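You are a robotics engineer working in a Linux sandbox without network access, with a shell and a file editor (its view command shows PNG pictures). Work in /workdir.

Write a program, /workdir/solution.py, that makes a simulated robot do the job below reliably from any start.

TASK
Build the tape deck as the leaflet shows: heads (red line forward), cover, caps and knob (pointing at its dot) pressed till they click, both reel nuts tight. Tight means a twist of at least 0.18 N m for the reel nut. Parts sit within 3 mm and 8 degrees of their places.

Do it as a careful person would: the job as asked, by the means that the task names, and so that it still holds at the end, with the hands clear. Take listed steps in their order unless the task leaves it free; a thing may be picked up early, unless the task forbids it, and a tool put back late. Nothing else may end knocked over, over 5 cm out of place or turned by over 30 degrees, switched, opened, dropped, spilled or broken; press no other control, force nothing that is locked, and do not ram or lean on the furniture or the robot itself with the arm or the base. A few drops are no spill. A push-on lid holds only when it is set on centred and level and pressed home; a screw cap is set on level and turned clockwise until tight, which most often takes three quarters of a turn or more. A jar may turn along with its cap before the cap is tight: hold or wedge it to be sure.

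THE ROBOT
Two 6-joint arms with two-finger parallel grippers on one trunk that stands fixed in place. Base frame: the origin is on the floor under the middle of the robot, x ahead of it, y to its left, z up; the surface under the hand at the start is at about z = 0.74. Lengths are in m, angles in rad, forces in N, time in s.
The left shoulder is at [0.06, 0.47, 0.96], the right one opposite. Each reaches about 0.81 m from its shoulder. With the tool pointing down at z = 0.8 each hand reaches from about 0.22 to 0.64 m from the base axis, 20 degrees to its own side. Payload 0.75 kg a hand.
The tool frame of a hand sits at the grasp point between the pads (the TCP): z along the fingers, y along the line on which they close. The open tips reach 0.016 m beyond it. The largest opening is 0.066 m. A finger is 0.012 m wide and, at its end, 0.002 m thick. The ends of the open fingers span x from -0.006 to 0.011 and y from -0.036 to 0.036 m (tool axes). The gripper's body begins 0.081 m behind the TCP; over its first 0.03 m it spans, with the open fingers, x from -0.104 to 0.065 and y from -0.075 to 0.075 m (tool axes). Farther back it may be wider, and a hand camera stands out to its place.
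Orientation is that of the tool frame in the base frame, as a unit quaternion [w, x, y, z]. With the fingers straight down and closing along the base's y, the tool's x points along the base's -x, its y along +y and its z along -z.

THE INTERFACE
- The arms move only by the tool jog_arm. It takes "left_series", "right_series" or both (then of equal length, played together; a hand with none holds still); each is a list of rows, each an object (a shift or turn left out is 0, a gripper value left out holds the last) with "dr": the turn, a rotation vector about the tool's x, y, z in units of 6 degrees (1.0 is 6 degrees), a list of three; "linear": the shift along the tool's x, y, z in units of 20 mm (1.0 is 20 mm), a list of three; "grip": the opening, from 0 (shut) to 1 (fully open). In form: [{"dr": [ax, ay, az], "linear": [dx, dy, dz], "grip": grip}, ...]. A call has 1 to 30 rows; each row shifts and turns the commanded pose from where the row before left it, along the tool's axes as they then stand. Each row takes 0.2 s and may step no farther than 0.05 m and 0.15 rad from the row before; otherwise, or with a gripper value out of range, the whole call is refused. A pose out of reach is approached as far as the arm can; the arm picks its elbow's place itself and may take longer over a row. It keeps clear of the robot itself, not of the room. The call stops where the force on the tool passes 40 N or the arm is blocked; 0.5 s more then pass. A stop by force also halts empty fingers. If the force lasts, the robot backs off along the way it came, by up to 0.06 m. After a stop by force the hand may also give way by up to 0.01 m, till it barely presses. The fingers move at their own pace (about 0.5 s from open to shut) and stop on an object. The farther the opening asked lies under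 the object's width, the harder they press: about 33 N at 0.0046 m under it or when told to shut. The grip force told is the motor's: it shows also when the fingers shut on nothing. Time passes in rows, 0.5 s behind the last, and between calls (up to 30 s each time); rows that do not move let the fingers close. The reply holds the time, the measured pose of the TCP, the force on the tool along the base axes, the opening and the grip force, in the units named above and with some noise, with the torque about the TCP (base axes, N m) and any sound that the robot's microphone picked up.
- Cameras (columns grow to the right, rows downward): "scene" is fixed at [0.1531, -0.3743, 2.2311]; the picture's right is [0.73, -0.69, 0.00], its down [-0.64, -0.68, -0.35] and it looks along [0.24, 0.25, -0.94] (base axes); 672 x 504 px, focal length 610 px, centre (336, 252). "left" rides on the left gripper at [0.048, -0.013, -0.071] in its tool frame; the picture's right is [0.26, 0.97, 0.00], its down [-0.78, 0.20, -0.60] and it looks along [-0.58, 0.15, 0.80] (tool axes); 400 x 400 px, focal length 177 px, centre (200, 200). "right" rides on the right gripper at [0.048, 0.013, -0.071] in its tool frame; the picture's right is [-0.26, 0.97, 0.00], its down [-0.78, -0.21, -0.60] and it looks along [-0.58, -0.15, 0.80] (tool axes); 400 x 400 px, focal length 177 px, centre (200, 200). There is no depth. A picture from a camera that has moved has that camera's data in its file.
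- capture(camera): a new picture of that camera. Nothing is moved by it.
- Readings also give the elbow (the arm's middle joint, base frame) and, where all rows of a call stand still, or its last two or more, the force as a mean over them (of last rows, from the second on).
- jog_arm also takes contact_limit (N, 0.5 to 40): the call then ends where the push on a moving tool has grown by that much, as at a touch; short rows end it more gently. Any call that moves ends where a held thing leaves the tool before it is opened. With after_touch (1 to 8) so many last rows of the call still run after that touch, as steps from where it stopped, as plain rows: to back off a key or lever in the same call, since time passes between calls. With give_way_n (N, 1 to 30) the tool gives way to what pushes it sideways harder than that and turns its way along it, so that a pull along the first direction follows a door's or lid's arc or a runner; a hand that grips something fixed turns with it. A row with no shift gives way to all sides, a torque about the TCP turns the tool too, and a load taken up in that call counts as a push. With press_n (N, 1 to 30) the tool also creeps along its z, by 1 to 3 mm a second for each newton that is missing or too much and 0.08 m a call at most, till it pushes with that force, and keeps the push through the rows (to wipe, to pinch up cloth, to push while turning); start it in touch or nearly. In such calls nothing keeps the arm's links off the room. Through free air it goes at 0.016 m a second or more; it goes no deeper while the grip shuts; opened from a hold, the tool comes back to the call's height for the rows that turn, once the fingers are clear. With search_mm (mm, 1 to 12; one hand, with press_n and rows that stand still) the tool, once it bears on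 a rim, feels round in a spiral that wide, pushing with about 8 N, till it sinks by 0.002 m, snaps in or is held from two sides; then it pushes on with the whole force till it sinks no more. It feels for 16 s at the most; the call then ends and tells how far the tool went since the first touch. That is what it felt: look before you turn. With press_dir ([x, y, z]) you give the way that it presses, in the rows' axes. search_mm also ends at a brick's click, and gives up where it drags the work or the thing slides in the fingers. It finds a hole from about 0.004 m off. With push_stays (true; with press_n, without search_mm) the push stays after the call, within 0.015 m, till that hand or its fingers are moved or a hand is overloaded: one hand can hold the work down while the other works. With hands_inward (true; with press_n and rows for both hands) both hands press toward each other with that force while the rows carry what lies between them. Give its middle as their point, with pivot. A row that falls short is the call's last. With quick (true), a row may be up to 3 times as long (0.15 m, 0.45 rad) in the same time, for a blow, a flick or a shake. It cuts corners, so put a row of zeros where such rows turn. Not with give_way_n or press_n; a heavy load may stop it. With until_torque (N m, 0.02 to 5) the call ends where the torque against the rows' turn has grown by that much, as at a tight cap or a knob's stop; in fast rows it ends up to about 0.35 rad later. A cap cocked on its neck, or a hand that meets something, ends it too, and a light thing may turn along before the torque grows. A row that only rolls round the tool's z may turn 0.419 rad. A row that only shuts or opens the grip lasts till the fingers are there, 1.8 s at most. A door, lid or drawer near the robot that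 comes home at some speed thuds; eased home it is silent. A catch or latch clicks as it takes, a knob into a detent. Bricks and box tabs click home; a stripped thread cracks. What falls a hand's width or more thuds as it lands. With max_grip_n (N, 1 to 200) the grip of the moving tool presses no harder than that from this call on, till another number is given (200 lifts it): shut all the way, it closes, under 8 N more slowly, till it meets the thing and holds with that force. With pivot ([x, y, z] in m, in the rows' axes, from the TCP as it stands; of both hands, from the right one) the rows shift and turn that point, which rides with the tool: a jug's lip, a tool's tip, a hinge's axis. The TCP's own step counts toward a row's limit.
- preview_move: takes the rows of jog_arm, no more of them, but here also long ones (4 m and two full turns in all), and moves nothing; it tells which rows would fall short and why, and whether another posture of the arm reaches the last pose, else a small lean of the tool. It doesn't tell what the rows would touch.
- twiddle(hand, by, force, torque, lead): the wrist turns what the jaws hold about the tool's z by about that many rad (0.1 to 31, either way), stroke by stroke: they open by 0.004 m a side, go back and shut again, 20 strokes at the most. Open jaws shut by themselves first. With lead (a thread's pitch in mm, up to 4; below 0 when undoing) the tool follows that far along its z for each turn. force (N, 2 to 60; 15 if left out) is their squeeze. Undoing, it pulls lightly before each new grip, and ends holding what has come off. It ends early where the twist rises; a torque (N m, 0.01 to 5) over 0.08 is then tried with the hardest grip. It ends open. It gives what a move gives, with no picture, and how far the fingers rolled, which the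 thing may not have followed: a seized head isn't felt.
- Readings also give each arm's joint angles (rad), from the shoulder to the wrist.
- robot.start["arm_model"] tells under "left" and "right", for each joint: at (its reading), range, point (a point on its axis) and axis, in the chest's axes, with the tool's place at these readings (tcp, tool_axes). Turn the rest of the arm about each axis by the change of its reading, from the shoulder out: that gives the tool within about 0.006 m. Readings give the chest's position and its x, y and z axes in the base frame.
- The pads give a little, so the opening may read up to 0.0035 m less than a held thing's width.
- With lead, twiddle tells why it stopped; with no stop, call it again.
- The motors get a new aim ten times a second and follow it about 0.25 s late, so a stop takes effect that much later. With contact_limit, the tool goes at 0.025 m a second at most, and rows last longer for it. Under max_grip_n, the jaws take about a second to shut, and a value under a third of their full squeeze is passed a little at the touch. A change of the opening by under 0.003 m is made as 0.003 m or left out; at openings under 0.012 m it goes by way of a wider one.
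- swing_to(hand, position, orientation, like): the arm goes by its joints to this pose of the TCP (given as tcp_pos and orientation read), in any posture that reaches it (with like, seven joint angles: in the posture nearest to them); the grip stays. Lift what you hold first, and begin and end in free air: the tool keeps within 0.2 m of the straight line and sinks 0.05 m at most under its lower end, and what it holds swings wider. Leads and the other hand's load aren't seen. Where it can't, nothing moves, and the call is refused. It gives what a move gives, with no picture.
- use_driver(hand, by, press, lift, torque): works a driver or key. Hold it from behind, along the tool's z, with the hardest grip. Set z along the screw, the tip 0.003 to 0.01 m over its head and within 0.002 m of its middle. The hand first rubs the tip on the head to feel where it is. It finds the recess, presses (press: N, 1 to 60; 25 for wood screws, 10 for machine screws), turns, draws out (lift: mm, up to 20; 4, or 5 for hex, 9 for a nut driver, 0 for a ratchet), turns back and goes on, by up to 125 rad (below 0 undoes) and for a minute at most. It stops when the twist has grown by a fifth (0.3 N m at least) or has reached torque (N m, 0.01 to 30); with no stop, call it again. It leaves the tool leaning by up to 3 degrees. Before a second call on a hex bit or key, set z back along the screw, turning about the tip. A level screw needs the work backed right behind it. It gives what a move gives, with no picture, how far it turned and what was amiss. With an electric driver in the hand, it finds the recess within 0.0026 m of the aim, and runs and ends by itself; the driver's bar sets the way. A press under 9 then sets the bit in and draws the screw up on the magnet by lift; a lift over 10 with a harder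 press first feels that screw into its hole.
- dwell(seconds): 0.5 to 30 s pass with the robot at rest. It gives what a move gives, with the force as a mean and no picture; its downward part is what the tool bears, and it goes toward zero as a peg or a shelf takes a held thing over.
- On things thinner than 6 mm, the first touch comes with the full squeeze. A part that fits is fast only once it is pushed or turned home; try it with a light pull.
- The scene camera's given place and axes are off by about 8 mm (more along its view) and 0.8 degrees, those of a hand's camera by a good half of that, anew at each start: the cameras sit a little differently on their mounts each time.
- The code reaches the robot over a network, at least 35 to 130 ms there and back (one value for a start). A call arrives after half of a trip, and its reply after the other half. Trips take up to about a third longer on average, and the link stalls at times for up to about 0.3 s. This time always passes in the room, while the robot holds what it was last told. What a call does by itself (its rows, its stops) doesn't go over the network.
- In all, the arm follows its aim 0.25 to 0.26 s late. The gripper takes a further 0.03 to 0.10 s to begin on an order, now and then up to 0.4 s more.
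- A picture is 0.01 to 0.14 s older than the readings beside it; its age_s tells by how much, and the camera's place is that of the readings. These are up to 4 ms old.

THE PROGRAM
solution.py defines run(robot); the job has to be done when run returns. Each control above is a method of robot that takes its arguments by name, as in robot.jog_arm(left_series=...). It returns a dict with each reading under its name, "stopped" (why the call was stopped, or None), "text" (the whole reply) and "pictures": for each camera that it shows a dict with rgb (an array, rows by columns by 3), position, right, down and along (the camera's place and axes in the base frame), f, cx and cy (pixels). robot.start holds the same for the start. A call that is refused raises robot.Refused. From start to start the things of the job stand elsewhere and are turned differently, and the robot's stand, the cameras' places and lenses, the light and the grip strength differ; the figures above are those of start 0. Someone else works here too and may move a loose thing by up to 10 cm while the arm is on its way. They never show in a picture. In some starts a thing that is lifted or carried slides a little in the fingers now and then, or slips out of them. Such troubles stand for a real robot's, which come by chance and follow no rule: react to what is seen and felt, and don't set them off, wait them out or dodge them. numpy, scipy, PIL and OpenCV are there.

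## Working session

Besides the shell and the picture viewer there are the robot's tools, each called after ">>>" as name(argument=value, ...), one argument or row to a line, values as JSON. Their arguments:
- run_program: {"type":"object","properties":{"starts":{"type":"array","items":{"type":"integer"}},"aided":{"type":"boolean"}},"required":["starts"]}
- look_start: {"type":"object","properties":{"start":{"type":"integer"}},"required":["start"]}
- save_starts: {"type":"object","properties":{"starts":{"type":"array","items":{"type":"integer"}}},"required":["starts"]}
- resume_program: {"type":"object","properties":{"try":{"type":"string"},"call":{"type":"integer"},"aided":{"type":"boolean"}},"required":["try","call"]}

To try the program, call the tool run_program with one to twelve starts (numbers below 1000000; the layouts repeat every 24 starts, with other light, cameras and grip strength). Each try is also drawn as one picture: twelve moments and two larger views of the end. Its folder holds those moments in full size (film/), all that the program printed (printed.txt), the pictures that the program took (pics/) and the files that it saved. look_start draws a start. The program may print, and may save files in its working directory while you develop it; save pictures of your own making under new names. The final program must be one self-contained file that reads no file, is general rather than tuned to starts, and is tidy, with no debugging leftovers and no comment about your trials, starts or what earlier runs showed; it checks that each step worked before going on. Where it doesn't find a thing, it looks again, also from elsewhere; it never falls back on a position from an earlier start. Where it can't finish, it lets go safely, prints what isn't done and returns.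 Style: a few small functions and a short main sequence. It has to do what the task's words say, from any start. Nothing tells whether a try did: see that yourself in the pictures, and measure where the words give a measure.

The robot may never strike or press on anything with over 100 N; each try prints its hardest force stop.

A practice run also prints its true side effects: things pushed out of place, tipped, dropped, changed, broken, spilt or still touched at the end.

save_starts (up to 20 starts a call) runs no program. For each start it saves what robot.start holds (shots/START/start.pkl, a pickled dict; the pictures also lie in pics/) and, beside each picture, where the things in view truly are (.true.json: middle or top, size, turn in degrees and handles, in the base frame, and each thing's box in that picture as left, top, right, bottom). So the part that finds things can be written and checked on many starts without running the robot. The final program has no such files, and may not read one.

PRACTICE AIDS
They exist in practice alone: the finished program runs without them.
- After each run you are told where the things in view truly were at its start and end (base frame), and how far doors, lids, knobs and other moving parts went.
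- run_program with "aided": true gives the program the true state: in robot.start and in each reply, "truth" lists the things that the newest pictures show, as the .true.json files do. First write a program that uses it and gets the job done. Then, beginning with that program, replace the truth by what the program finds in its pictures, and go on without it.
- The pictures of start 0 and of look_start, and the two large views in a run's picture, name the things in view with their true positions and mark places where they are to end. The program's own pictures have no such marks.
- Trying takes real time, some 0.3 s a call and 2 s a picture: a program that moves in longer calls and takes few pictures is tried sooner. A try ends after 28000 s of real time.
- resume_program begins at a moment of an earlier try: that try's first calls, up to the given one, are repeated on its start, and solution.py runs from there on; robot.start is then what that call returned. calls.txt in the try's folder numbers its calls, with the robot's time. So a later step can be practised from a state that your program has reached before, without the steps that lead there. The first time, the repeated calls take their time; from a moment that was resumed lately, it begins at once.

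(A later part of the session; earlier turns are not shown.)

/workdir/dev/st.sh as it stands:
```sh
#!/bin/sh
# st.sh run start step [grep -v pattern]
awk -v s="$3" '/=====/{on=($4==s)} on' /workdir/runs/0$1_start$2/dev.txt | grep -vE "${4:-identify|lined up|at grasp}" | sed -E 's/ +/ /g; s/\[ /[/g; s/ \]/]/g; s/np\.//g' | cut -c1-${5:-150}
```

>>> run_program(
  starts=[22,46,70,94,118,142,166,133,136,13,16,157],
  aided=true,
)

```text
start 22: the program ran to its end; ended at 827 s after 425 calls; force stops 0; side effects: none; picture: runs/046_start22/film.png
truly, at the start (base frame, m): reel table middle [0.597, 0.355, 0.748], turned -109.0 degrees; full reel middle [0.695, 0.227, 0.782], turned -101.0 degrees; reel table middle [0.684, -0.503, 0.748], turned -78.0 degrees; empty reel middle [0.663, -0.327, 0.782], turned -69.0 degrees; roller spacer middle [0.375, -0.048, 0.745], turned 33.0 degrees; guide roller middle [0.373, -0.179, 0.747], turned -128.0 degrees; roller spacer middle [0.483, 0.244, 0.757], turned 73.0 degrees; guide roller middle [0.634, -0.409, 0.747], turned 116.0 degrees; roller spacer middle [0.419, 0.309, 0.757], turned 162.0 degrees; pinch roller middle [0.413, -0.37, 0.747], turned -106.0 degrees; reel nut middle [0.443, -0.514, 0.749], turned -95.0 degrees; reel nut middle [0.55, -0.509, 0.761], turned 177.0 degrees; roller cap middle [0.378, -0.268, 0.746], turned 173.0 degrees; roller cap middle [0.491, -0.372, 0.758], turned -63.0 degrees; roller cap middle [0.508, -0.433, 0.758], turned -91.0 degrees; erase head middle [0.458, 0.212, 0.758], turned -92.0 degrees
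truly, at the end (base frame, m): reel table middle [0.597, 0.355, 0.748], turned -109.0 degrees; full reel middle [0.695, 0.227, 0.782], turned -101.0 degrees; reel table middle [0.684, -0.503, 0.748], turned -78.0 degrees; empty reel middle [0.663, -0.327, 0.782], turned -69.0 degrees; roller spacer middle [0.375, -0.048, 0.745], turned 33.0 degrees; guide roller middle [0.373, -0.179, 0.747], turned -128.0 degrees; guide roller middle [0.634, -0.409, 0.747], turned 116.0 degrees; pinch roller middle [0.413, -0.37, 0.747], turned -106.0 degrees; reel nut middle [0.443, -0.514, 0.749], turned -95.0 degrees; reel nut middle [0.55, -0.509, 0.761], turned 177.0 degrees; roller cap middle [0.378, -0.268, 0.746], turned 173.0 degrees; roller cap middle [0.491, -0.372, 0.758], turned -63.0 degrees; roller cap middle [0.508, -0.433, 0.758], turned -91.0 degrees; head cover middle [0.507, -0.038, 0.833], turned -90.0 degrees

start 46: the program ran to its end; ended at 576 s after 297 calls; force stops 0; side effects: none; picture: runs/046_start46/film.png
truly, at the start (base frame, m): reel table middle [0.597, 0.355, 0.748], turned -109.0 degrees; full reel middle [0.695, 0.227, 0.782], turned -101.0 degrees; reel table middle [0.684, -0.503, 0.748], turned -78.0 degrees; empty reel middle [0.663, -0.327, 0.782], turned -69.0 degrees; roller spacer middle [0.375, -0.048, 0.745], turned 33.0 degrees; guide roller middle [0.373, -0.179, 0.747], turned -128.0 degrees; roller spacer middle [0.483, 0.244, 0.757], turned 73.0 degrees; guide roller middle [0.634, -0.409, 0.747], turned 116.0 degrees; roller spacer middle [0.419, 0.309, 0.757], turned 162.0 degrees; pinch roller middle [0.413, -0.37, 0.747], turned -106.0 degrees; reel nut middle [0.443, -0.514, 0.749],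 turned -95.0 degrees; reel nut middle [0.55, -0.509, 0.761], turned 177.0 degrees; roller cap middle [0.378, -0.268, 0.746], turned 173.0 degrees; roller cap middle [0.491, -0.372, 0.758], turned -63.0 degrees; roller cap middle [0.508, -0.433, 0.758], turned -91.0 degrees; erase head middle [0.458, 0.212, 0.758], turned -92.0 degrees
truly, at the end (base frame, m): reel table middle [0.597, 0.355, 0.748], turned -109.0 degrees; full reel middle [0.695, 0.227, 0.782], turned -101.0 degrees; reel table middle [0.684, -0.503, 0.748], turned -78.0 degrees; empty reel middle [0.663, -0.327, 0.782], turned -69.0 degrees; roller spacer middle [0.375, -0.048, 0.745], turned 33.0 degrees; guide roller middle [0.373, -0.179, 0.747], turned -128.0 degrees; roller spacer middle [0.483, 0.244, 0.757], turned 73.0 degrees; guide roller middle [0.634, -0.409, 0.747], turned 116.0 degrees; roller spacer middle [0.419, 0.309, 0.757], turned 162.0 degrees; pinch roller middle [0.413, -0.37, 0.747], turned -106.0 degrees; reel nut middle [0.443, -0.514, 0.749], turned -95.0 degrees; reel nut middle [0.55, -0.509, 0.761], turned 177.0 degrees; roller cap middle [0.378, -0.268, 0.746], turned 173.0 degrees; roller cap middle [0.491, -0.372, 0.758], turned -63.0 degrees; roller cap middle [0.508, -0.433, 0.758], turned -91.0 degrees; head cover middle [0.507, -0.038, 0.833], turned -90.0 degrees

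start 70: the program ran to its end; ended at 609 s after 314 calls; force stops 0; side effects: none; picture: runs/046_start70/film.png
truly, at the start (base frame, m): reel table middle [0.597, 0.355, 0.748], turned -109.0 degrees; full reel middle [0.695, 0.227, 0.782], turned -101.0 degrees; reel table middle [0.684, -0.503, 0.748], turned -78.0 degrees; empty reel middle [0.663, -0.327, 0.782], turned -69.0 degrees; roller spacer middle [0.375, -0.048, 0.745], turned 33.0 degrees; guide roller middle [0.373, -0.179, 0.747], turned -128.0 degrees; roller spacer middle [0.483, 0.244, 0.757], turned 73.0 degrees; guide roller middle [0.634, -0.409, 0.747], turned 116.0 degrees; roller spacer middle [0.419, 0.309, 0.757], turned 162.0 degrees; pinch roller middle [0.413, -0.37, 0.747], turned -106.0 degrees; reel nut middle [0.443, -0.514, 0.749], turned -95.0 degrees; reel nut middle [0.55, -0.509, 0.761], turned 177.0 degrees; roller cap middle [0.378, -0.268, 0.746], turned 173.0 degrees; roller cap middle [0.491, -0.372, 0.758], turned -63.0 degrees; roller cap middle [0.508, -0.433, 0.758], turned -91.0 degrees; erase head middle [0.458, 0.212, 0.758], turned -92.0 degrees
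truly, at the end (base frame, m): reel table middle [0.597, 0.355, 0.748], turned -109.0 degrees; full reel middle [0.695, 0.227, 0.782], turned -101.0 degrees; reel table middle [0.684, -0.503, 0.748], turned -78.0 degrees; empty reel middle [0.663, -0.327, 0.782], turned -69.0 degrees; roller spacer middle [0.375, -0.048, 0.745], turned 33.0 degrees; guide roller middle [0.373, -0.179, 0.747], turned -128.0 degrees; roller spacer middle [0.483, 0.244, 0.757], turned 73.0 degrees; guide roller middle [0.634, -0.409, 0.747], turned 116.0 degrees; roller spacer middle [0.419, 0.309, 0.757], turned 162.0 degrees; pinch roller middle [0.413, -0.37, 0.747], turned -106.0 degrees; reel nut middle [0.443, -0.514, 0.749], turned -95.0 degrees; reel nut middle [0.55, -0.509, 0.761], turned 177.0 degrees; roller cap middle [0.378, -0.268, 0.746], turned 173.0 degrees; roller cap middle [0.491, -0.372, 0.758], turned -63.0 degrees; roller cap middle [0.508, -0.433, 0.758], turned -91.0 degrees; head cover middle [0.507, -0.038, 0.833], turned -90.0 degrees

start 94: the program ran to its end; ended at 712 s after 355 calls; force stops 0; side effects: none; picture: runs/046_start94/film.png
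truly, at the start (base frame, m): reel table middle [0.597, 0.355, 0.748], turned -109.0 degrees; full reel middle [0.695, 0.227, 0.782], turned -101.0 degrees; reel table middle [0.684, -0.503, 0.748], turned -78.0 degrees; empty reel middle [0.663, -0.327, 0.782], turned -69.0 degrees; roller spacer middle [0.375, -0.048, 0.745], turned 33.0 degrees; guide roller middle [0.373, -0.179, 0.747], turned -128.0 degrees; roller spacer middle [0.483, 0.244, 0.757], turned 73.0 degrees; guide roller middle [0.634, -0.409, 0.747], turned 116.0 degrees; roller spacer middle [0.419, 0.309, 0.757], turned 162.0 degrees; pinch roller middle [0.413, -0.37, 0.747], turned -106.0 degrees; reel nut middle [0.443, -0.514, 0.749], turned -95.0 degrees; reel nut middle [0.55, -0.509, 0.761], turned 177.0 degrees; roller cap middle [0.378, -0.268, 0.746], turned 173.0 degrees; roller cap middle [0.491, -0.372, 0.758], turned -63.0 degrees; roller cap middle [0.508, -0.433, 0.758], turned -91.0 degrees; erase head middle [0.458, 0.212, 0.758], turned -92.0 degrees
truly, at the end (base frame, m): reel table middle [0.597, 0.355, 0.748], turned -109.0 degrees; full reel middle [0.695, 0.227, 0.782], turned -101.0 degrees; reel table middle [0.684, -0.503, 0.748], turned -78.0 degrees; empty reel middle [0.663, -0.327, 0.782], turned -69.0 degrees; roller spacer middle [0.375, -0.048, 0.745], turned 33.0 degrees; guide roller middle [0.373, -0.179, 0.747], turned -128.0 degrees; roller spacer middle [0.45, 0.312, 0.757], turned 67.0 degrees; guide roller middle [0.634, -0.409, 0.747], turned 116.0 degrees; roller spacer middle [0.419, 0.309, 0.757], turned 162.0 degrees; pinch roller middle [0.413, -0.37, 0.747], turned -106.0 degrees; reel nut middle [0.443, -0.514, 0.749], turned -95.0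 degrees; reel nut middle [0.55, -0.509, 0.761], turned 177.0 degrees; roller cap middle [0.378, -0.268, 0.746], turned 173.0 degrees; roller cap middle [0.491, -0.372, 0.758], turned -63.0 degrees; roller cap middle [0.508, -0.433, 0.758], turned -91.0 degrees; head cover middle [0.507, -0.038, 0.833], turned -90.0 degrees

start 118: the program ran to its end; ended at 588 s after 288 calls; force stops 0; side effects: none; picture: runs/046_start118/film.png
truly, at the start (base frame, m): reel table middle [0.597, 0.355, 0.748], turned -109.0 degrees; full reel middle [0.695, 0.227, 0.782], turned -101.0 degrees; reel table middle [0.684, -0.504, 0.748], turned -78.0 degrees; empty reel middle [0.663, -0.327, 0.782], turned -69.0 degrees; roller spacer middle [0.375, -0.048, 0.745], turned 33.0 degrees; guide roller middle [0.373, -0.179, 0.747], turned -128.0 degrees; roller spacer middle [0.483, 0.244, 0.757], turned 73.0 degrees; guide roller middle [0.634, -0.409, 0.747], turned 116.0 degrees; roller spacer middle [0.419, 0.309, 0.757], turned 162.0 degrees; pinch roller middle [0.413, -0.37, 0.747], turned -106.0 degrees; reel nut middle [0.443, -0.514, 0.749], turned -95.0 degrees; reel nut middle [0.55, -0.509, 0.761], turned 177.0 degrees; roller cap middle [0.378, -0.268, 0.746], turned 173.0 degrees; roller cap middle [0.491, -0.372, 0.758], turned -63.0 degrees; roller cap middle [0.507, -0.433, 0.758], turned -91.0 degrees; erase head middle [0.458, 0.212, 0.758], turned -92.0 degrees
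truly, at the end (base frame, m): reel table middle [0.597, 0.355, 0.748], turned -109.0 degrees; full reel middle [0.695, 0.227, 0.782], turned -101.0 degrees; reel table middle [0.684, -0.504, 0.748], turned -78.0 degrees; empty reel middle [0.663, -0.327, 0.782], turned -69.0 degrees; roller spacer middle [0.375, -0.048, 0.745], turned 33.0 degrees; guide roller middle [0.373, -0.179, 0.747], turned -128.0 degrees; roller spacer middle [0.484, 0.244, 0.757], turned 73.0 degrees; guide roller middle [0.634, -0.409, 0.747], turned 116.0 degrees; roller spacer middle [0.42, 0.308, 0.757], turned 163.0 degrees; pinch roller middle [0.413, -0.37, 0.747], turned -106.0 degrees; reel nut middle [0.443, -0.514, 0.749], turned -95.0 degrees; reel nut middle [0.55, -0.509, 0.761], turned 177.0 degrees; roller cap middle [0.378, -0.268, 0.746], turned 173.0 degrees; roller cap middle [0.491, -0.372, 0.758], turned -63.0 degrees; roller cap middle [0.507, -0.433, 0.758], turned -91.0 degrees; head cover middle [0.507, -0.038, 0.833], turned -90.0 degrees

start 142: the program ran to its end; ended at 1195 s after 621 calls; force stops 0; side effects: none; picture: runs/046_start142/film.png
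truly, at the start (base frame, m): reel table middle [0.597, 0.355, 0.748], turned -109.0 degrees; full reel middle [0.695, 0.227, 0.782], turned -101.0 degrees; reel table middle [0.684, -0.504, 0.748], turned -78.0 degrees; empty reel middle [0.663, -0.327, 0.782], turned -69.0 degrees; roller spacer middle [0.375, -0.048, 0.745], turned 33.0 degrees; guide roller middle [0.373, -0.179, 0.747], turned -128.0 degrees; roller spacer middle [0.483, 0.244, 0.757], turned 73.0 degrees; guide roller middle [0.634, -0.409, 0.747], turned 116.0 degrees; roller spacer middle [0.419, 0.309, 0.757], turned 162.0 degrees; pinch roller middle [0.413, -0.37, 0.747], turned -106.0 degrees; reel nut middle [0.443, -0.514, 0.749], turned -95.0 degrees; reel nut middle [0.55, -0.509, 0.761], turned 177.0 degrees; roller cap middle [0.378, -0.268, 0.746], turned 173.0 degrees; roller cap middle [0.491, -0.372, 0.758], turned -63.0 degrees; roller cap middle [0.507, -0.433, 0.758], turned -91.0 degrees; erase head middle [0.458, 0.212, 0.758], turned -92.0 degrees
truly, at the end (base frame, m): reel table middle [0.597, 0.355, 0.748], turned -109.0 degrees; full reel middle [0.695, 0.227, 0.782], turned -101.0 degrees; reel table middle [0.684, -0.504, 0.748], turned -78.0 degrees; empty reel middle [0.663, -0.327, 0.782], turned -69.0 degrees; roller spacer middle [0.375, -0.048, 0.745], turned 33.0 degrees; guide roller middle [0.373, -0.179, 0.747], turned -128.0 degrees; roller spacer middle [0.48, 0.244, 0.757], turned 72.0 degrees; guide roller middle [0.634, -0.409, 0.747], turned 116.0 degrees; roller spacer middle [0.418, 0.309, 0.757], turned 161.0 degrees; pinch roller middle [0.413, -0.37, 0.747], turned -106.0 degrees; reel nut middle [0.443, -0.514, 0.749], turned -95.0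 degrees; reel nut middle [0.55, -0.509, 0.761], turned 177.0 degrees; roller cap middle [0.378, -0.268, 0.746], turned 173.0 degrees; roller cap middle [0.491, -0.372, 0.758], turned -63.0 degrees; roller cap middle [0.507, -0.433, 0.758], turned -91.0 degrees; head cover middle [0.507, -0.038, 0.833], turned -90.0 degrees

start 166: the program ran to its end; ended at 580 s after 286 calls; force stops 0; side effects: none; picture: runs/046_start166/film.png
truly, at the start (base frame, m): reel table middle [0.597, 0.355, 0.748], turned -109.0 degrees; full reel middle [0.695, 0.227, 0.782], turned -101.0 degrees; reel table middle [0.684, -0.504, 0.748], turned -78.0 degrees; empty reel middle [0.663, -0.327, 0.782], turned -69.0 degrees; roller spacer middle [0.375, -0.048, 0.745], turned 33.0 degrees; guide roller middle [0.373, -0.179, 0.747], turned -128.0 degrees; roller spacer middle [0.483, 0.244, 0.757], turned 73.0 degrees; guide roller middle [0.634, -0.409, 0.747], turned 116.0 degrees; roller spacer middle [0.419, 0.309, 0.757], turned 162.0 degrees; pinch roller middle [0.413, -0.37, 0.747], turned -106.0 degrees; reel nut middle [0.443, -0.514, 0.749], turned -95.0 degrees; reel nut middle [0.55, -0.509, 0.761], turned 177.0 degrees; roller cap middle [0.378, -0.268, 0.746], turned 173.0 degrees; roller cap middle [0.491, -0.372, 0.758], turned -63.0 degrees; roller cap middle [0.507, -0.433, 0.758], turned -91.0 degrees; erase head middle [0.458, 0.212, 0.758], turned -92.0 degrees
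truly, at the end (base frame, m): reel table middle [0.597, 0.355, 0.748], turned -109.0 degrees; full reel middle [0.695, 0.227, 0.782], turned -101.0 degrees; reel table middle [0.684, -0.504, 0.748], turned -78.0 degrees; empty reel middle [0.663, -0.327, 0.782], turned -69.0 degrees; roller spacer middle [0.375, -0.048, 0.745], turned 33.0 degrees; guide roller middle [0.373, -0.179, 0.747], turned -128.0 degrees; roller spacer middle [0.482, 0.244, 0.757], turned 72.0 degrees; guide roller middle [0.634, -0.409, 0.747], turned 116.0 degrees; roller spacer middle [0.419, 0.309, 0.757], turned 162.0 degrees; pinch roller middle [0.413, -0.37, 0.747], turned -106.0 degrees; reel nut middle [0.443, -0.514, 0.749], turned -95.0 degrees; reel nut middle [0.55, -0.509, 0.761], turned 177.0 degrees; roller cap middle [0.378, -0.268, 0.746], turned 173.0 degrees; roller cap middle [0.491, -0.372, 0.758], turned -63.0 degrees; roller cap middle [0.507, -0.433, 0.758], turned -91.0 degrees; head cover middle [0.507, -0.038, 0.833], turned -90.0 degrees

start 133: the program ran to its end; ended at 640 s after 313 calls; force stops 0; side effects: none; picture: runs/046_start133/film.png
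truly, at the start (base frame, m): reel table middle [0.637, 0.329, 0.748], turned 136.0 degrees; full reel middle [0.607, 0.088, 0.782], turned -142.0 degrees; reel table middle [0.347, -0.717, 0.748], turned 77.0 degrees; empty reel middle [0.523, -0.506, 0.782], turned -63.0 degrees; roller spacer middle [0.46, 0.077, 0.745], turned 109.0 degrees; guide roller middle [0.424, -0.57, 0.747], turned -175.0 degrees; roller spacer middle [0.482, 0.183, 0.745], turned 85.0 degrees; guide roller middle [0.51, -0.405, 0.747], turned -143.0 degrees; roller spacer middle [0.248, 0.006, 0.745], turned -64.0 degrees; pinch roller middle [0.321, -0.588, 0.759], turned 127.0 degrees; reel nut middle [0.268, -0.569, 0.749], turned -4.0 degrees; reel nut middle [0.378, -0.605, 0.761], turned -90.0 degrees; roller cap middle [0.234, -0.364, 0.746], turned 75.0 degrees; roller cap middle [0.246, -0.441, 0.746], turned -9.0 degrees; erase head middle [0.379, 0.063, 0.758], turned -87.0 degrees; record head middle [0.372, 0.183, 0.758], turned -87.0 degrees
truly, at the end (base frame, m): reel table middle [0.637, 0.329, 0.748], turned 136.0 degrees; full reel middle [0.607, 0.088, 0.782], turned -142.0 degrees; reel table middle [0.347, -0.717, 0.748], turned 77.0 degrees; empty reel middle [0.523, -0.506, 0.782], turned -63.0 degrees; roller spacer middle [0.46, 0.077, 0.745], turned 109.0 degrees; guide roller middle [0.424, -0.57, 0.747], turned -175.0 degrees; roller spacer middle [0.482, 0.183, 0.745], turned 85.0 degrees; guide roller middle [0.51, -0.405, 0.747], turned -143.0 degrees; roller spacer middle [0.248, 0.006, 0.745], turned -64.0 degrees; pinch roller middle [0.321, -0.588, 0.759], turned 127.0 degrees; reel nut middle [0.268, -0.569, 0.749], turned -4.0 degrees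; reel nut middle [0.378, -0.605, 0.761], turned -90.0 degrees; roller cap middle [0.234, -0.364, 0.746], turned 75.0 degrees; roller cap middle [0.246, -0.441, 0.746], turned -9.0 degrees; roller cap middle [0.225, -0.551, 0.746], turned -55.0 degrees; head cover middle [0.357, -0.188, 0.833], turned -90.0 degrees

start 136: the program ran to its end; ended at 1883 s after 1037 calls; force stops 0; side effects: none; picture: runs/046_start136/film.png
truly, at the start (base frame, m): reel table middle [0.631, 0.295, 0.748], turned -91.0 degrees; full reel middle [0.564, 0.186, 0.782], turned -102.0 degrees; reel table middle [0.715, -0.494, 0.748], turned -112.0 degrees; empty reel middle [0.544, -0.457, 0.782], turned -83.0 degrees; roller spacer middle [0.711, 0.212, 0.745], turned -9.0 degrees; guide roller middle [0.648, -0.207, 0.747], turned -26.0 degrees; roller spacer middle [0.422, 0.198, 0.757], turned 145.0 degrees; guide roller middle [0.33, -0.402, 0.753], turned 22.0 degrees; roller spacer middle [0.266, 0.18, 0.745], turned 175.0 degrees; pinch roller middle [0.509, -0.639, 0.747], turned 112.0 degrees; reel nut middle [0.396, -0.599, 0.754], turned -10.0 degrees; reel nut middle [0.498, -0.537, 0.749], turned -77.0 degrees; roller cap middle [0.303, -0.362, 0.746], turned 4.0 degrees; roller cap middle [0.278, -0.486, 0.746], turned 116.0 degrees; roller cap middle [0.319, -0.466, 0.746], turned 4.0 degrees; erase head middle [0.619, 0.086, 0.75], turned 80.0 degrees
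truly, at the end (base frame, m): reel table middle [0.631, 0.295, 0.748], turned -91.0 degrees; full reel middle [0.563, 0.19, 0.782], turned -133.0 degrees; reel table middle [0.715, -0.494, 0.748], turned -112.0 degrees; empty reel middle [0.544, -0.457, 0.782], turned -83.0 degrees; roller spacer middle [0.711, 0.212, 0.745], turned -9.0 degrees; guide roller middle [0.648, -0.207, 0.747], turned -26.0 degrees; roller spacer middle [0.422, 0.198, 0.757], turned 145.0 degrees; guide roller middle [0.33, -0.402, 0.753], turned 22.0 degrees; roller spacer middle [0.266, 0.18, 0.745], turned 175.0 degrees; pinch roller middle [0.509, -0.639, 0.747], turned 112.0 degrees; reel nut middle [0.396, -0.599, 0.754], turned -10.0 degrees; reel nut middle [0.498, -0.537, 0.749], turned -77.0 degrees; roller cap middle [0.303, -0.362, 0.746], turned 4.0 degrees; roller cap middle [0.278, -0.486, 0.746], turned 116.0 degrees; roller cap middle [0.319, -0.466, 0.746], turned 4.0 degrees; erase head middle [0.67, 0.03, 0.75], turned 82.0 degrees
FAILED 0 dev time limit

start 13: the program ran to its end; ended at 528 s after 257 calls; force stops 0; side effects: none; picture: runs/046_start13/film.png
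truly, at the start (base frame, m): reel table middle [0.637, 0.329, 0.748], turned 136.0 degrees; full reel middle [0.607, 0.088, 0.782], turned -142.0 degrees; reel table middle [0.347, -0.717, 0.748], turned 77.0 degrees; empty reel middle [0.523, -0.506, 0.782], turned -63.0 degrees; roller spacer middle [0.46, 0.077, 0.745], turned 109.0 degrees; guide roller middle [0.424, -0.57, 0.747], turned -175.0 degrees; roller spacer middle [0.482, 0.183, 0.745], turned 85.0 degrees; guide roller middle [0.51, -0.405, 0.747], turned -143.0 degrees; roller spacer middle [0.248, 0.006, 0.745], turned -64.0 degrees; pinch roller middle [0.321, -0.588, 0.759], turned 127.0 degrees; reel nut middle [0.268, -0.569, 0.749], turned -4.0 degrees; reel nut middle [0.378, -0.605, 0.761], turned -90.0 degrees; roller cap middle [0.234, -0.364, 0.746], turned 75.0 degrees; roller cap middle [0.246, -0.441, 0.746], turned -9.0 degrees; roller cap middle [0.225, -0.551, 0.746], turned -55.0 degrees; erase head middle [0.379, 0.063, 0.758], turned -87.0 degrees
truly, at the end (base frame, m): reel table middle [0.637, 0.329, 0.748], turned 136.0 degrees; full reel middle [0.607, 0.088, 0.782], turned -142.0 degrees; empty reel middle [0.523, -0.506, 0.782], turned -63.0 degrees; roller spacer middle [0.46, 0.077, 0.745], turned 109.0 degrees; guide roller middle [0.424, -0.57, 0.747], turned -175.0 degrees; roller spacer middle [0.482, 0.183, 0.745], turned 85.0 degrees; guide roller middle [0.51, -0.405, 0.747], turned -143.0 degrees; roller spacer middle [0.248, 0.006, 0.745], turned -64.0 degrees; pinch roller middle [0.321, -0.588, 0.759], turned 127.0 degrees; reel nut middle [0.268, -0.569, 0.749], turned -4.0 degrees; reel nut middle [0.378, -0.605, 0.761], turned -90.0 degrees;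 roller cap middle [0.234, -0.364, 0.746], turned 75.0 degrees; roller cap middle [0.246, -0.441, 0.746], turned -9.0 degrees; roller cap middle [0.225, -0.551, 0.746], turned -55.0 degrees; head cover middle [0.357, -0.188, 0.833], turned -90.0 degrees; speed knob middle [0.234, 0.05, 0.749], turned -158.0 degrees

start 16: the program ran to its end; ended at 1665 s after 763 calls; force stops 0; side effects: none; picture: runs/046_start16/film.png
truly, at the start (base frame, m): reel table middle [0.631, 0.295, 0.748], turned -91.0 degrees; full reel middle [0.564, 0.186, 0.782], turned -102.0 degrees; reel table middle [0.715, -0.494, 0.748], turned -112.0 degrees; empty reel middle [0.544, -0.457, 0.782], turned -83.0 degrees; roller spacer middle [0.711, 0.212, 0.745], turned -9.0 degrees; guide roller middle [0.648, -0.207, 0.747], turned -26.0 degrees; roller spacer middle [0.422, 0.198, 0.757], turned 145.0 degrees; guide roller middle [0.33, -0.402, 0.753], turned 22.0 degrees; roller spacer middle [0.266, 0.18, 0.745], turned 175.0 degrees; pinch roller middle [0.509, -0.639, 0.747], turned 112.0 degrees; reel nut middle [0.396, -0.599, 0.754], turned -10.0 degrees; reel nut middle [0.498, -0.537, 0.749], turned -77.0 degrees; roller cap middle [0.303, -0.362, 0.746], turned 4.0 degrees; roller cap middle [0.278, -0.486, 0.746], turned 116.0 degrees; roller cap middle [0.319, -0.466, 0.746], turned 4.0 degrees; erase head middle [0.619, 0.086, 0.75], turned 80.0 degrees
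truly, at the end (base frame, m): reel table middle [0.631, 0.295, 0.748], turned -91.0 degrees; full reel middle [0.564, 0.186, 0.782], turned -102.0 degrees; reel table middle [0.715, -0.494, 0.748], turned -112.0 degrees; empty reel middle [0.544, -0.457, 0.782], turned -83.0 degrees; roller spacer middle [0.711, 0.212, 0.745], turned -9.0 degrees; guide roller middle [0.648, -0.207, 0.747], turned -26.0 degrees; roller spacer middle [0.422, 0.198, 0.757], turned 145.0 degrees; guide roller middle [0.33, -0.402, 0.753], turned 22.0 degrees; roller spacer middle [0.266, 0.18, 0.745], turned 175.0 degrees; pinch roller middle [0.509, -0.639, 0.747], turned 112.0 degrees; reel nut middle [0.396, -0.599, 0.754], turned -10.0 degrees; reel nut middle [0.498, -0.537, 0.749], turned -77.0 degrees; roller cap middle [0.303, -0.362, 0.746], turned 4.0 degrees; roller cap middle [0.278, -0.486, 0.746], turned 116.0 degrees; roller cap middle [0.319, -0.466, 0.746], turned 4.0 degrees; erase head middle [0.524, 0.04, 0.754], turned -116.0 degrees
FAILED 0 dev time limit

start 157: the program ran to its end; ended at 526 s after 255 calls; force stops 0; side effects: none; picture: runs/046_start157/film.png
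truly, at the start (base frame, m): reel table middle [0.637, 0.329, 0.748], turned 136.0 degrees; full reel middle [0.607, 0.088, 0.782], turned -142.0 degrees; reel table middle [0.347, -0.717, 0.748], turned 77.0 degrees; empty reel middle [0.523, -0.505, 0.782], turned -63.0 degrees; roller spacer middle [0.46, 0.077, 0.745], turned 109.0 degrees; guide roller middle [0.424, -0.57, 0.747], turned -175.0 degrees; roller spacer middle [0.482, 0.183, 0.745], turned 85.0 degrees; guide roller middle [0.51, -0.405, 0.747], turned -143.0 degrees; roller spacer middle [0.248, 0.006, 0.745], turned -64.0 degrees; pinch roller middle [0.321, -0.588, 0.759], turned 127.0 degrees; reel nut middle [0.268, -0.569, 0.749], turned -4.0 degrees; reel nut middle [0.378, -0.605, 0.761], turned -90.0 degrees; roller cap middle [0.234, -0.364, 0.746], turned 75.0 degrees; roller cap middle [0.246, -0.441, 0.746], turned -9.0 degrees; roller cap middle [0.225, -0.55, 0.746], turned -55.0 degrees; erase head middle [0.379, 0.063, 0.758], turned -87.0 degrees
truly, at the end (base frame, m): reel table middle [0.637, 0.329, 0.748], turned 136.0 degrees; full reel middle [0.607, 0.088, 0.782], turned -142.0 degrees; empty reel middle [0.523, -0.505, 0.782], turned -63.0 degrees; roller spacer middle [0.46, 0.077, 0.745], turned 109.0 degrees; guide roller middle [0.424, -0.57, 0.747], turned -175.0 degrees; roller spacer middle [0.482, 0.183, 0.745], turned 85.0 degrees; guide roller middle [0.51, -0.405, 0.747], turned -143.0 degrees; roller spacer middle [0.248, 0.006, 0.745], turned -64.0 degrees; pinch roller middle [0.321, -0.588, 0.759], turned 127.0 degrees; reel nut middle [0.268, -0.569, 0.749], turned -4.0 degrees; reel nut middle [0.378, -0.605, 0.761], turned -90.0 degrees; roller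 cap middle [0.234, -0.364, 0.746], turned 75.0 degrees; roller cap middle [0.246, -0.441, 0.746], turned -9.0 degrees; roller cap middle [0.225, -0.55, 0.746], turned -55.0 degrees; head cover middle [0.357, -0.188, 0.833], turned -90.0 degrees; speed knob middle [0.234, 0.05, 0.749], turned -158.0 degrees
```

```bash
cd /workdir && for s in 22 46 70 94 118 142 166 133 13 157; do echo "== $s"; dev/st.sh 46 $s 3 "identify|at grasp|gripped|hover|inspected|lined up|next|move " 330 | grep -E "GEOM|TRUTH|searched|pressed|examined|TROUBLE" ; done | sed -E "s/head cover/C/; s/erase head/E/; s/record head/R/; s/play(back)? head/P/" | cut -c1-230
```

```text
== 22
 329 665 GEOM left outward [0.65 -0.76 -0.] tool z [-0. -0.64 -0.77] held [-0.29 1.45 17.36 -0.24 -0.04 -0.07]
 330 665 TRUTH before [('E', [0.507, -0.001, 0.831], -90.0, 0)]
 332 674 TRUTH after [('E', [0.507, -0.001, 0.831], -90.0, 0)]
 332 674 searched False [1.19 5.2 3.47] sank
 334 678 pressed False [2.51 2.32 0.75] [-2.4, 1.0, 1.5]
 342 693 examined cover [-0.77 5.24 8.14 0. 0. 2.23] score 1.07
 371 740 GEOM right outward [0.72 0.69 -0.] tool z [0. 0.56 -0.83] held [-0.51 -0.96 13.66 0.09 0.18 0.01]
 372 740 TRUTH before [('E', [0.507, -0.001, 0.831], -90.0, 0)]
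 374 743 TRUTH after [('E', [0.507, -0.001, 0.831], -90.0, 0)]
 374 743 searched False [1.9 3.9 4.73] sank
 376 748 pressed False [3.29 6.62 -0.42] [-0.4, 0.0, 0.0]
 383 757 examined cover [1.66 3.83 4.09 0. 0. 0.98] score 1.02
 410 801 GEOM right outward [0.72 0.69 -0.] tool z [0. 0.59 -0.81] held [-0.21 -0.41 16.6 -0.24 -0.11 -0.05]
 411 801 TRUTH before [('E', [0.507, -0.001, 0.831], -90.0, 0)]
 413 804 TRUTH after [('E', [0.507, -0.001, 0.831], -90.0, 0)]
 413 804 searched False [2.36 2.37 1.34] sank
 415 809 pressed True [3.05 4.1 -4.8] [-0.5, 1.4, -1.7]
 422 818 examined cover [1.95 1.34 0.47 0. 0. -0.17] score 1.21
== 46
 283 540 GEOM left outward [0.65 -0.76 -0.] tool z [-0. -0.64 -0.77] held [0.73 -0.74 16.65 -0.02 -0.31 -0.06]
 284 540 TRUTH before [('E', [0.507, -0.001, 0.831], -91.0, 0), ('R', [0.507, -0.038, 0.831], -89.0, 2), ('P', [0.507, -0.075, 0.831], -90.0, 2)]
 286 552 TRUTH after [('E', [0.507, -0.001, 0.831], -91.0, 0), ('R', [0.507, -0.038, 0.831], -89.0, 2)]
 286 552 searched False [1.59 -0.77 -1.18] sank
 288 556 pressed True [2.31 -3.57 -5.28] [-2.4, 0.1, -0.3]
 296 572 examined cover [0.96 0.63 0.37 0. 0. 0.55] score 1.25
== 70
 299 575 GEOM left outward [0.65 -0.76 -0.] tool z [-0. -0.64 -0.77] held [0.32 -0.75 16.17 -0.16 -0.17 0.]
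 300 575 TRUTH before [('E', [0.507, -0.001, 0.831], -90.0, 0)]
 302 583 TRUTH after [('E', [0.507, -0.001, 0.831], -90.0, 0)]
 302 583 searched False [1.43 2.64 3.04] sank
 304 587 pressed True [2.37 -1.69 -3.86] [-3.5, 2.8, 1.8]
 312 603 examined cover [1.41 0.93 0.77 0. 0. 0.13] score 1.20
== 94
 341 675 GEOM left outward [0.65 -0.76 -0.] tool z [-0. -0.64 -0.77] held [0.11 -0.09 14.77 0.08 -0.14 -0.04]
 342 675 TRUTH before [('E', [0.507, -0.001, 0.831], -90.0, 1)]
 344 686 TRUTH after [('E', [0.507, -0.001, 0.831], -90.0, 1)]
 344 686 searched False [0.87 -0.84 -0.34] sank
 346 691 pressed True [1.3 -2.07 -2.59] [-4.5, 1.2, 1.2]
 354 706 examined cover [0.86 0.79 0.6 0. 0. 0.06] score 1.37
== 118
 273 542 GEOM left outward [0.65 -0.76 -0.] tool z [-0. -0.64 -0.77] held [-0.08 0.41 13.75 0.16 -0.03 -0.02]
 274 542 TRUTH before [('E', [0.507, -0.001, 0.832], -92.0, 2)]
 277 562 TRUTH after [('E', [0.507, -0.001, 0.832], -92.0, 2)]
 277 562 searched False [1.94 -1.84 -1.56] sank
 279 566 pressed True [2.63 -3.95 -5.47] [-1.5, -1.6, -1.6]
 287 583 examined cover [1.22 0.42 0.93 0. 0. -0.23] score 1.27
== 142
 606 1150 GEOM left outward [0.65 -0.76 -0.] tool z [-0. -0.64 -0.77] held [0.08 -0.35 15.97 -0.22 0.12 -0.09]
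 607 1150 TRUTH before [('E', [0.507, 0.0, 0.832], -90.0, 5), ('R', [0.507, -0.038, 0.831], -91.0, 0)]
 610 1169 TRUTH after [('E', [0.507, 0.0, 0.832], -90.0, 5)]
 610 1169 searched False [0.58 -2.05 -0.3] sank
 612 1174 pressed True [2.84 -4.78 -4.14] [-2.0, 1.6, 1.3]
 620 1189 examined cover [0.19 1.01 0.03 0. 0. 0.42] score 1.27
== 166
 271 535 GEOM left outward [0.65 -0.76 -0.] tool z [-0. -0.64 -0.77] held [0.3 0.73 15.08 -0.18 0.12 -0.1]
 272 535 TRUTH before [('E', [0.507, -0.002, 0.831], -90.0, 0)]
 275 554 TRUTH after [('E', [0.507, -0.002, 0.831], -90.0, 0)]
 275 554 searched False [2.49 -1.14 -2.87] sank
 277 559 pressed True [2.77 -4.35 -9.89] [-3.9, 3.7, 3.4]
 284 574 examined cover [0.83 0.55 0.16 0. 0. -0.17] score 1.25
== 133
 284 578 GEOM left outward [0.42 -0.91 -0.] tool z [-0. -0.77 -0.64] held [0.37 -1.36 15.11 0.03 -0.23 0.05]
 285 578 TRUTH before [('E', [0.357, -0.151, 0.831], -92.0, 1)]
 287 585 TRUTH after [('E', [0.357, -0.151, 0.831], -92.0, 1)]
 287 585 searched False [0.97 -2.73 3.53] sank
 289 590 pressed False [1.6 -3.02 0.16] [-2.3, 3.4, 4.2]
 297 606 examined cover [0.71 0.32 1.57 0. 0. 0.17] score 1.44
 312 635 examined cover [0.63 0.97 0.43 0. 0. 0.07] score 1.37
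== 13
 227 473 GEOM left outward [0.42 -0.91 -0.] tool z [-0. -0.77 -0.64] held [0.19 0.05 15.75 0.03 -0.16 -0.3]
 228 473 TRUTH before [('E', [0.357, -0.151, 0.831], -91.0, 0)]
 230 477 TRUTH after [('E', [0.357, -0.151, 0.831], -91.0, 0)]
 230 477 searched False [1.14 -1.98 2.31] sank
 232 481 pressed False [1.88 -3.64 1.9] [-0.6, 1.1, 2.5]
 240 499 examined cover [0.69 0.44 1.56 0. 0. -0.17] score 1.29
 256 524 examined cover [0.66 0.6 0.41 0. 0. -0.] score 1.41
== 157
 241 486 GEOM left outward [0.42 -0.91 -0.] tool z [-0. -0.75 -0.66] held [0.99 -1.24 15.21 0.01 -0.06 0.09]
 242 486 TRUTH before [('E', [0.357, -0.151, 0.831], -91.0, 1)]
 244 499 TRUTH after [('E', [0.357, -0.151, 0.831], -91.0, 1)]
 244 499 searched False [1.03 -1.32 0.66] sank
 246 503 pressed True [1.33 -3.14 -1.21] [-2.4, 1.1, 1.0]
 254 521 examined cover [0.38 0.93 0.68 0. 0. 0.4] score 1.25
```

```bash
cd /workdir && dev/st.sh 46 16 0 "identify|lined up|at grasp|hauled|dragged" 170; echo; dev/st.sh 46 136 0 "identify|lined up|at grasp|hauled|dragged" 170
```

```text
 64 100 ===== 0 erase head
 73 137 orient erase head 0 0.02 0.02
 73 137 inspected erase head [145.07 231.93 -64.5] -> erase head [144.08 231.94 -64.5] up [0. -1. 0.] score 1.44
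 73 137 drag left tool z [0.43 -0.25 -0.87] x [-0.75 0.43 -0.5] at [3.42 3.42 10.] by [-25.98 -15. 0.] cost 1.5
 87 175 deck 1.00 [-0.56 0.39 -0. -0. 0. 0.21]
 97 192 orient erase head 2 0.00 0.00
 97 192 inspected erase head [99.74 197.78 -64.5] -> erase head [125.51 197.92 -61.57] up [0.14 -0.08 -0.99] score 1.20
 97 192 drag left tool z [0.47 -0.39 -0.79] x [-0.61 0.51 -0.61] at [3.42 -3.42 18.8] by [-21.21 21.21 0.] cost 1.3
 112 232 deck 1.00 [-0.59 0.39 -0. 0. -0. -0.01]
 122 252 orient erase head 2 0.00 0.00
 122 252 inspected erase head [99.74 227.25 -61.57] -> erase head [96.72 225.31 -64.5] up [0. 0. -1.] score 1.47
 122 252 drag left tool z [0.47 -0.17 -0.87] x [0.81 -0.3 0.5] at [-3.42 3.42 18.] by [25.98 -15. 0.] cost 0.3
 136 292 deck 1.00 [-0.48 -0.16 0. 0. -0. -0.03]
 146 311 orient erase head 2 0.00 0.00
 146 311 inspected erase head [121.65 212.38 -64.5] -> erase head [96.96 225.96 -64.09] up [-0.03 0.01 -1.] score 1.43
 146 311 drag left tool z [0.25 -0.43 -0.87] x [0.43 -0.75 0.5] at [-3.42 3.42 18.17] by [25.98 -15. 0.] cost 0.3
 159 341 deck 1.00 [-0.29 0.3 0. 0. -0. -0.78]
 169 358 orient erase head 2 0.03 0.00
 169 358 inspected erase head [120.26 210.9 -64.09] -> erase head [99.35 226.83 -62.54] up [0.14 -0.14 -0.98] score 1.22
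 169 358 drag left tool z [0.32 -0.38 -0.87] x [0.56 -0.66 0.5] at [4.84 0. 19.05] by [-51.96 -30. 0.] cost 0.3
 184 394 deck 1.00 [-0.29 0.32 0. 0. -0. -0.25]
 195 419 orient erase head 3 0.00 0.00
 195 419 inspected erase head [43.14 190.76 -62.54] -> erase head [38.85 190.87 -64.5] up [0. 0. -1.] score 1.42
 195 419 drag left tool z [0.13 -0.36 -0.92] x [0.32 -0.87 0.38] at [0. -4.84 18.] by [-15.53 57.96 0.] cost 0.2
 209 454 deck 1.00 [-0.54 0.15 0. 0. -0. -0.34]
 220 478 orient erase head 3 0.00 0.00
 220 478 inspected erase head [29.28 243.96 -64.5] -> erase head [35.04 229.98 -64.5] up [0. 0. -1.] score -0.28
 226 492 seek erase head 3 [38 191 -64] 1.25 [148 415 -40] 0.59 [65 76 11] 0.35 [80 290 -64] 0.27
 234 507 orient erase head 3 0.01 0.00
 234 507 inspected erase head [38.56 191.3 -64.5] -> erase head [38.74 191.71 -64.5] up [0. 0. -1.] score 1.38
 242 526 orient erase head 3 0.00 0.00
 242 526 inspected erase head [38.74 191.71 -64.5] -> erase head [38.7 191.72 -64.5] up [0. 0. -1.] score 1.40
 242 526 drag left tool z [0.13 -0.36 -0.92] x [0.32 -0.87 0.38] at [0. -4.84 18.] by [-15. 25.98 0.] cost 0.2
 255 558 deck 1.00 [-0.58 0.23 -0. -0. 0. 0.34]
 266 581 orient erase head 2 0.00 0.00
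 266 581 inspected erase head [28.18 212.97 -64.5] -> erase head [37.22 193.25 -62.66] up [0.28 0.01 -0.96] score 1.12
 266 581 drag left tool z [0.13 -0.36 -0.92] x [0.32 -0.87 0.38] at [0. -4.84 18.46] by [-15. 25.98 0.] cost 0.2
 279 614 deck 1.00 [-0.39 0.33 0. 0. -0. -0.25]
 290 638 orient erase head 2 0.01 0.00
 290 638 inspected erase head [26.1 217.44 -62.66] -> erase head [40.55 192.5 -61.13] up [0.13 0.05 -0.99] score 1.22
 290 638 drag left tool z [0.13 -0.36 -0.92] x [0.32 -0.87 0.38] at [0. -4.84 18.64] by [-30. 51.96 0.] cost 0.2
 303 668 deck 1.00 [-0.61 0.26 0. 0. -0. -0.25]
 314 693 orient erase head 0 0.00 0.00
 314 693 inspected erase head [28.68 212.53 -61.13] -> erase head [39.25 192.64 -62.1] up [-0.35 0.01 -0.94] score 0.86
 314 693 drag left tool z [0.07 -0.38 -0.92] x [0.16 -0.91 0.38] at [0. -4.84 18.32] by [-15. 25.98 0.] cost 0.3
 327 724 deck 1.00 [-0.35 -0.02 -0. -0. 0. 0.4]
 338 748 orient erase head 2 0.00 0.00
 338 748 inspected erase head [27.5 216.32 -62.1] -> erase head [34.44 226.96 -64.5] up [0. 0. -1.] score -0.18
 344 760 seek erase head 3 [43 189 -64] 1.19 [151 418 -40] 0.70 [171 333 -64] 0.42
 352 778 orient erase head 2 0.00 0.00
 352 778 inspected erase head [43.3 189.79 -64.5] -> erase head [43.36 190.24 -64.5] up [0. 0. -1.] score 1.37
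 360 795 orient erase head 3 0.00 0.00
 360 795 inspected erase head [43.36 190.24 -64.5] -> erase head [43.22 190.02 -64.5] up [0. 0. -1.] score 1.36
 360 795 drag left tool z [0.13 -0.36 -0.92] x [0.32 -0.87 0.38] at [3.42 -3.42 18.] by [-30. 51.96 0.] cost 0.3
 374 827 deck 1.00 [-0.63 0.12 0. 0. -0. -0.28]
 385 852 orient erase head 2 0.01 0.00
 385 852 inspected erase head [19.12 237.67 -64.5] -> erase head [32.79 228.99 -63.5] up [1. 0. 0.] score -0.28
 391 864 seek erase head 3 [44 190 -64] 1.30 [-51 47 11] 0.43 [-54 -4 11] 0.41 [79 290 -64] 0.38 [64 81 18] 0.28
 399 878 orient erase head 3 0.00 0.00
 399 878 inspected erase head [44.02 190.37 -64.5] -> erase head [44.17 190.62 -64.5] up [0. 0. -1.] score 1.36
 407 896 orient erase head 3 0.00 0.00
 407 896 inspected erase head [44.17 190.62 -64.5] -> erase head [44.14 190.44 -64.5] up [0. 0. -1.] score 1.35
 407 896 drag left tool z [0.25 -0.43 -0.87] x [0.43 -0.75 0.5] at [0. -4.84 18.] by [-30. 51.96 0.] cost 0.3
 420 927 deck 1.00 [-0.6 0.27 0. 0. -0. -0.55]
 431 952 orient erase head 0 0.00 0.00
 431 952 inspected erase head [30.45 212.15 -64.5] -> erase head [46.51 191.21 -64.5] up [0. 0. -1.] score 1.40
 431 952 drag left tool z [0.13 -0.36 -0.92] x [0.32 -0.87 0.38] at [0. -4.84 18.] by [-30. 51.96 0.] cost 0.3
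 444 983 deck 1.00 [-0.21 0.19 0. 0. -0. -1.17]
 455 1008 orient erase head 3 0.00 0.00
 455 1008 inspected erase head [34.77 211.83 -64.5] -> erase head [44.94 191.26 -61.56] up [0.39 -0.08 -0.92] score 0.95
 455 1008 drag left tool z [0.13 -0.36 -0.92] x [0.32 -0.87 0.38] at [3.42 -3.42 18.57] by [-21.21 21.21 0.] cost 0.3
 469 1040 deck 1.00 [-0.33 0.57 0. 0. -0. -1.1]
 480 1064 orient erase head 2 0.00 0.00
 480 1064 inspected erase head [16.71 228.64 -61.56] -> erase head [35.04 225.38 -64.5] up [0. 0. -1.] score -0.19
 486 1076 seek erase head 3 [49 190 -64] 1.35 [173 331 -64] 0.62
 494 1094 orient erase head 0 0.01 0.01
 494 1094 inspected erase head [49.07 190.1 -64.5] -> erase head [48.41 190.23 -64.5] up [0. 0. -1.] score 1.32
 502 1112 orient erase head 2 0.01 0.00
 502 1112 inspected erase head [48.41 190.23 -64.5] -> erase head [48.57 190.28 -64.5] up [0. 0. -1.] score 1.37
 502 1112 drag left tool z [0.17 -0.47 -0.87] x [0.3 -0.81 0.5] at [0. -4.84 18.] by [-30. 51.96 0.] cost 0.3
 514 1142 deck 1.00 [-0.52 0.02 0. 0. -0. -0.51]
 525 1167 orient erase head 0 0.00 0.00
 525 1167 inspected erase head [36.26 212.92 -64.5] -> erase head [49.18 190.94 -66.34] up [-0.17 -0.03 -0.98] score 1.12
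 525 1167 PRINT Trouble with the erase head: it is hemmed in.
 525 1167 TROUBLE it is hemmed in
 528 1183 deck 1.00 [-0.35 0.17 0. 0. -0. -0.44]
 533 1200 FAILED dev time limit

 64 103 ===== 0 erase head
 72 135 orient erase head 0 0.01 0.01
 72 135 inspected erase head [146.96 231.83 -64.5] -> erase head [145.4 231.68 -64.5] up [0. -1. 0.] score 1.43
 72 135 drag left tool z [0.57 -0.21 -0.79] x [0.75 -0.27 0.61] at [3.42 -3.42 10.] by [-115.91 31.06 0.] cost 0.9
 92 185 deck 1.00 [-0.62 0.38 0. 0. -0. -0.98]
 102 207 orient erase head 2 0.00 0.00
 102 207 inspected erase head [16.32 261.88 -64.5] -> erase head [17.97 267.1 -64.5] up [0. 0. -1.] score -0.37
 108 219 seek erase head 3 [197 175 -64] 2.33 [40 232 -64] 0.87 [-54 10 18] 0.75 [-55 -9 10] 0.74 [-70 -10 10] 0.68 [-54 65 18] 0.65
 117 235 orient erase head 2 0.00 0.00
 117 235 inspected erase head [197.44 175.81 -64.5] -> erase head [195.94 174.98 -64.5] up [0. -1. 0.] score 1.55
 127 257 orient erase head 1 0.00 0.00
 127 257 inspected erase head [195.94 174.98 -64.5] -> erase head [195.87 174.69 -64.5] up [0. -1. 0.] score 1.54
 129 269 pull with left tool z [0.14 -0.78 -0.61] y [-0.98 -0.17 0.] cost 2.8
 140 289 pull with right tool z [0. 0.13 -0.99] y [1. -0. 0.] cost 0.1
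 204 364 deck 1.00 [27.47 4.82 -0.02 -0.01 0.03 60.91]
 204 364 home [27.47 4.82 -0.02 -0.01 0.03 60.91]
 214 381 orient erase head 1 0.00 0.00
 214 381 inspected erase head [212.34 191.11 -64.53] -> erase head [212.27 191.25 -64.5] up [0. -1. 0.] score 1.50
 216 393 pull with left tool z [0.14 -0.78 -0.61] y [-0.98 -0.17 0.] cost 2.4
 227 412 pull with right tool z [0. 0.13 -0.99] y [1. -0. 0.] cost 0.1
 293 487 deck 1.00 [28.67 6.13 -0.02 -0.01 0.04 66.79]
 293 487 home [55.75 12.77 -0.04 -0.03 0.07 127.7]
 303 502 orient erase head 0 0.00 0.00
 303 502 inspected erase head [227.7 211.12 -64.53] -> erase head [227.69 211.07 -64.5] up [0. -1. 0.] score 1.41
 303 502 PRINT Trouble with the erase head: there is no way to get at it.
 303 502 TROUBLE there is no way to get at it
 307 518 deck 1.00 [0.11 0.03 -0. -0. 0. 2.06]
 316 532 orient erase head 0 0.00 0.00
 316 532 inspected erase head [227.69 211.07 -64.5] -> erase head [227.73 211.18 -64.5] up [0. -1. 0.] score 1.41
 316 532 PRINT Trouble with the erase head: there is no way to get at it.
 316 532 TROUBLE there is no way to get at it
 320 548 deck 1.00 [0.68 -0.09 -0. -0. 0. 1.02]
 329 562 orient erase head 2 0.00 0.00
 329 562 inspected erase head [227.73 211.18 -64.5] -> erase head [227.81 210.92 -64.5] up [0. -1. 0.] score 1.42
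 329 562 PRINT Trouble with the erase head: there is no way to get at it.
 329 562 TROUBLE there is no way to get at it
 333 579 deck 1.00 [0.36 -0.12 -0. -0. 0. 1.98]
 351 616 seek erase head 8 [67 247 -64] 0.85 [139 -102 -64] 0.51 [-36 -277 -52] 0.36 [131 623 -64] 0.30
 361 642 orient erase head 0 0.28 0.28
 361 642 orient play head 0 0.27 0.27
 361 642 inspected erase head [67.44 247.95 -64.5] -> play head [66.44 248.87 -64.5] up [0. -1. 0.] score 1.70
 370 659 orient erase head 2 0.01 0.00
 370 659 inspected erase head [139.71 -102.28 -64.5] -> erase head [142.27 -106.02 -63.15] up [0.46 0.2 -0.86] score 0.26
 378 678 orient erase head 2 0.01 0.00
 378 678 inspected erase head [-36.39 -277.01 -52.52] -> erase head [-56.3 -255.65 -61.11] up [-0.08 0.78 -0.61] score 0.09
 387 700 orient erase head 1 0.00 0.00
 387 700 inspected erase head [131.39 623.2 -64.5] -> erase head [127.84 620.24 -64.5] up [0. 0. -1.] score -0.45
 428 775 seek erase head 18 [226 211 -64] 1.23 [-199 -497 -64] 0.84 [-60 52 10] 0.56 [-228 -321 -64] 0.53 [144 -133 -64] 0.50 [139 127 -64] 0.49
 436 791 orient erase head 2 0.00 0.00
 436 791 inspected erase head [-199.66 -497.72 -64.5] -> erase head [-219.46 -484.67 -52.31] up [0.64 0.34 0.69] score 0.05
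 445 813 orient erase head 1 0.00 0.00
 445 813 inspected erase head [-60.53 52.58 10.] -> erase head [-57.15 56.99 5.49] up [0.6 0.05 -0.8] score 0.15
 453 829 orient erase head 1 0.01 0.00
 453 829 inspected erase head [-228.85 -321.02 -64.5] -> erase head [-241.19 -335.49 -53.37] up [0.44 -0.87 -0.19] score 0.31
 461 841 orient erase head 1 0.00 0.00
 461 841 inspected erase head [144.53 -133.44 -64.5] -> erase head [136.79 -147.58 -68.] up [-0.32 -0.26 -0.91] score 0.22
 501 914 seek erase head 18 [227 211 -64] 1.39 [-189 -449 -64] 0.81 [-208 -108 -63] 0.70 [-125 174 10] 0.62 [-208 152 -64] 0.54 [-226 -365 -64] 0.52
 509 930 orient erase head 2 0.00 0.00
 509 930 inspected erase head [-189.02 -449.81 -64.5] -> erase head [-206.73 -449.41 -65.56] up [0.4 0.38 -0.84] score 0.49
 517 942 orient erase head 2 0.00 0.00
 517 942 inspected erase head [-208.86 -108.74 -63.5] -> erase head [-194.65 -93.39 -63.5] up [1. 0. 0.] score -0.07
 526 962 orient erase head 1 0.01 0.00
 526 962 inspected erase head [-125.36 174.1 10.] -> erase head [-118.15 159.88 -64.18] up [0.02 -0.53 -0.85] score -0.18
 534 984 orient erase head 3 0.01 0.00
 534 984 inspected erase head [-208.51 152.09 -64.5] -> erase head [-214.83 141.26 -64.5] up [0. 0. -1.] score -0.24
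 577 1060 seek erase head 18 [227 211 -64] 1.39 [153 -464 -56] 0.93 [-78 -32 10] 0.72 [-118 211 -64] 0.58 [-18 433 -64] 0.52 [-224 -481 -64] 0.48
 585 1083 orient erase head 2 0.00 0.00
 585 1083 inspected erase head [153.76 -464.3 -56.5] -> pinch roller [150.2 -468.4 -67.5] up [0. 0. 1.] score 1.61
 593 1103 orient erase head 2 0.00 0.00
 593 1103 inspected erase head [-78.14 -32.72 10.] -> erase head [-59.65 -33.07 5.22] up [0.05 0.52 -0.86] score 0.20
 603 1128 orient erase head 1 0.00 0.00
 603 1128 orient knob 1 0.25 0.25
 603 1128 inspected erase head [-118.44 211.36 -64.5] -> knob [-121.06 212.74 -66.] up [0. 0. 1.] score 1.44
 611 1146 orient erase head 0 0.24 0.24
 611 1146 orient record head 0 0.24 0.24
 611 1146 inspected erase head [-18.69 433.38 -64.5] -> record head [-18.47 432.87 -64.5] up [0. -1. 0.] score 1.33
 629 1184 seek erase head 8 [167 492 -48] 0.56 [140 -105 -64] 0.51 [-16 600 -63] 0.49 [-41 -196 -64] 0.37 [-32 -280 -52] 0.35 [124 331 -64] 0.27
 635 1203 FAILED dev time limit
```

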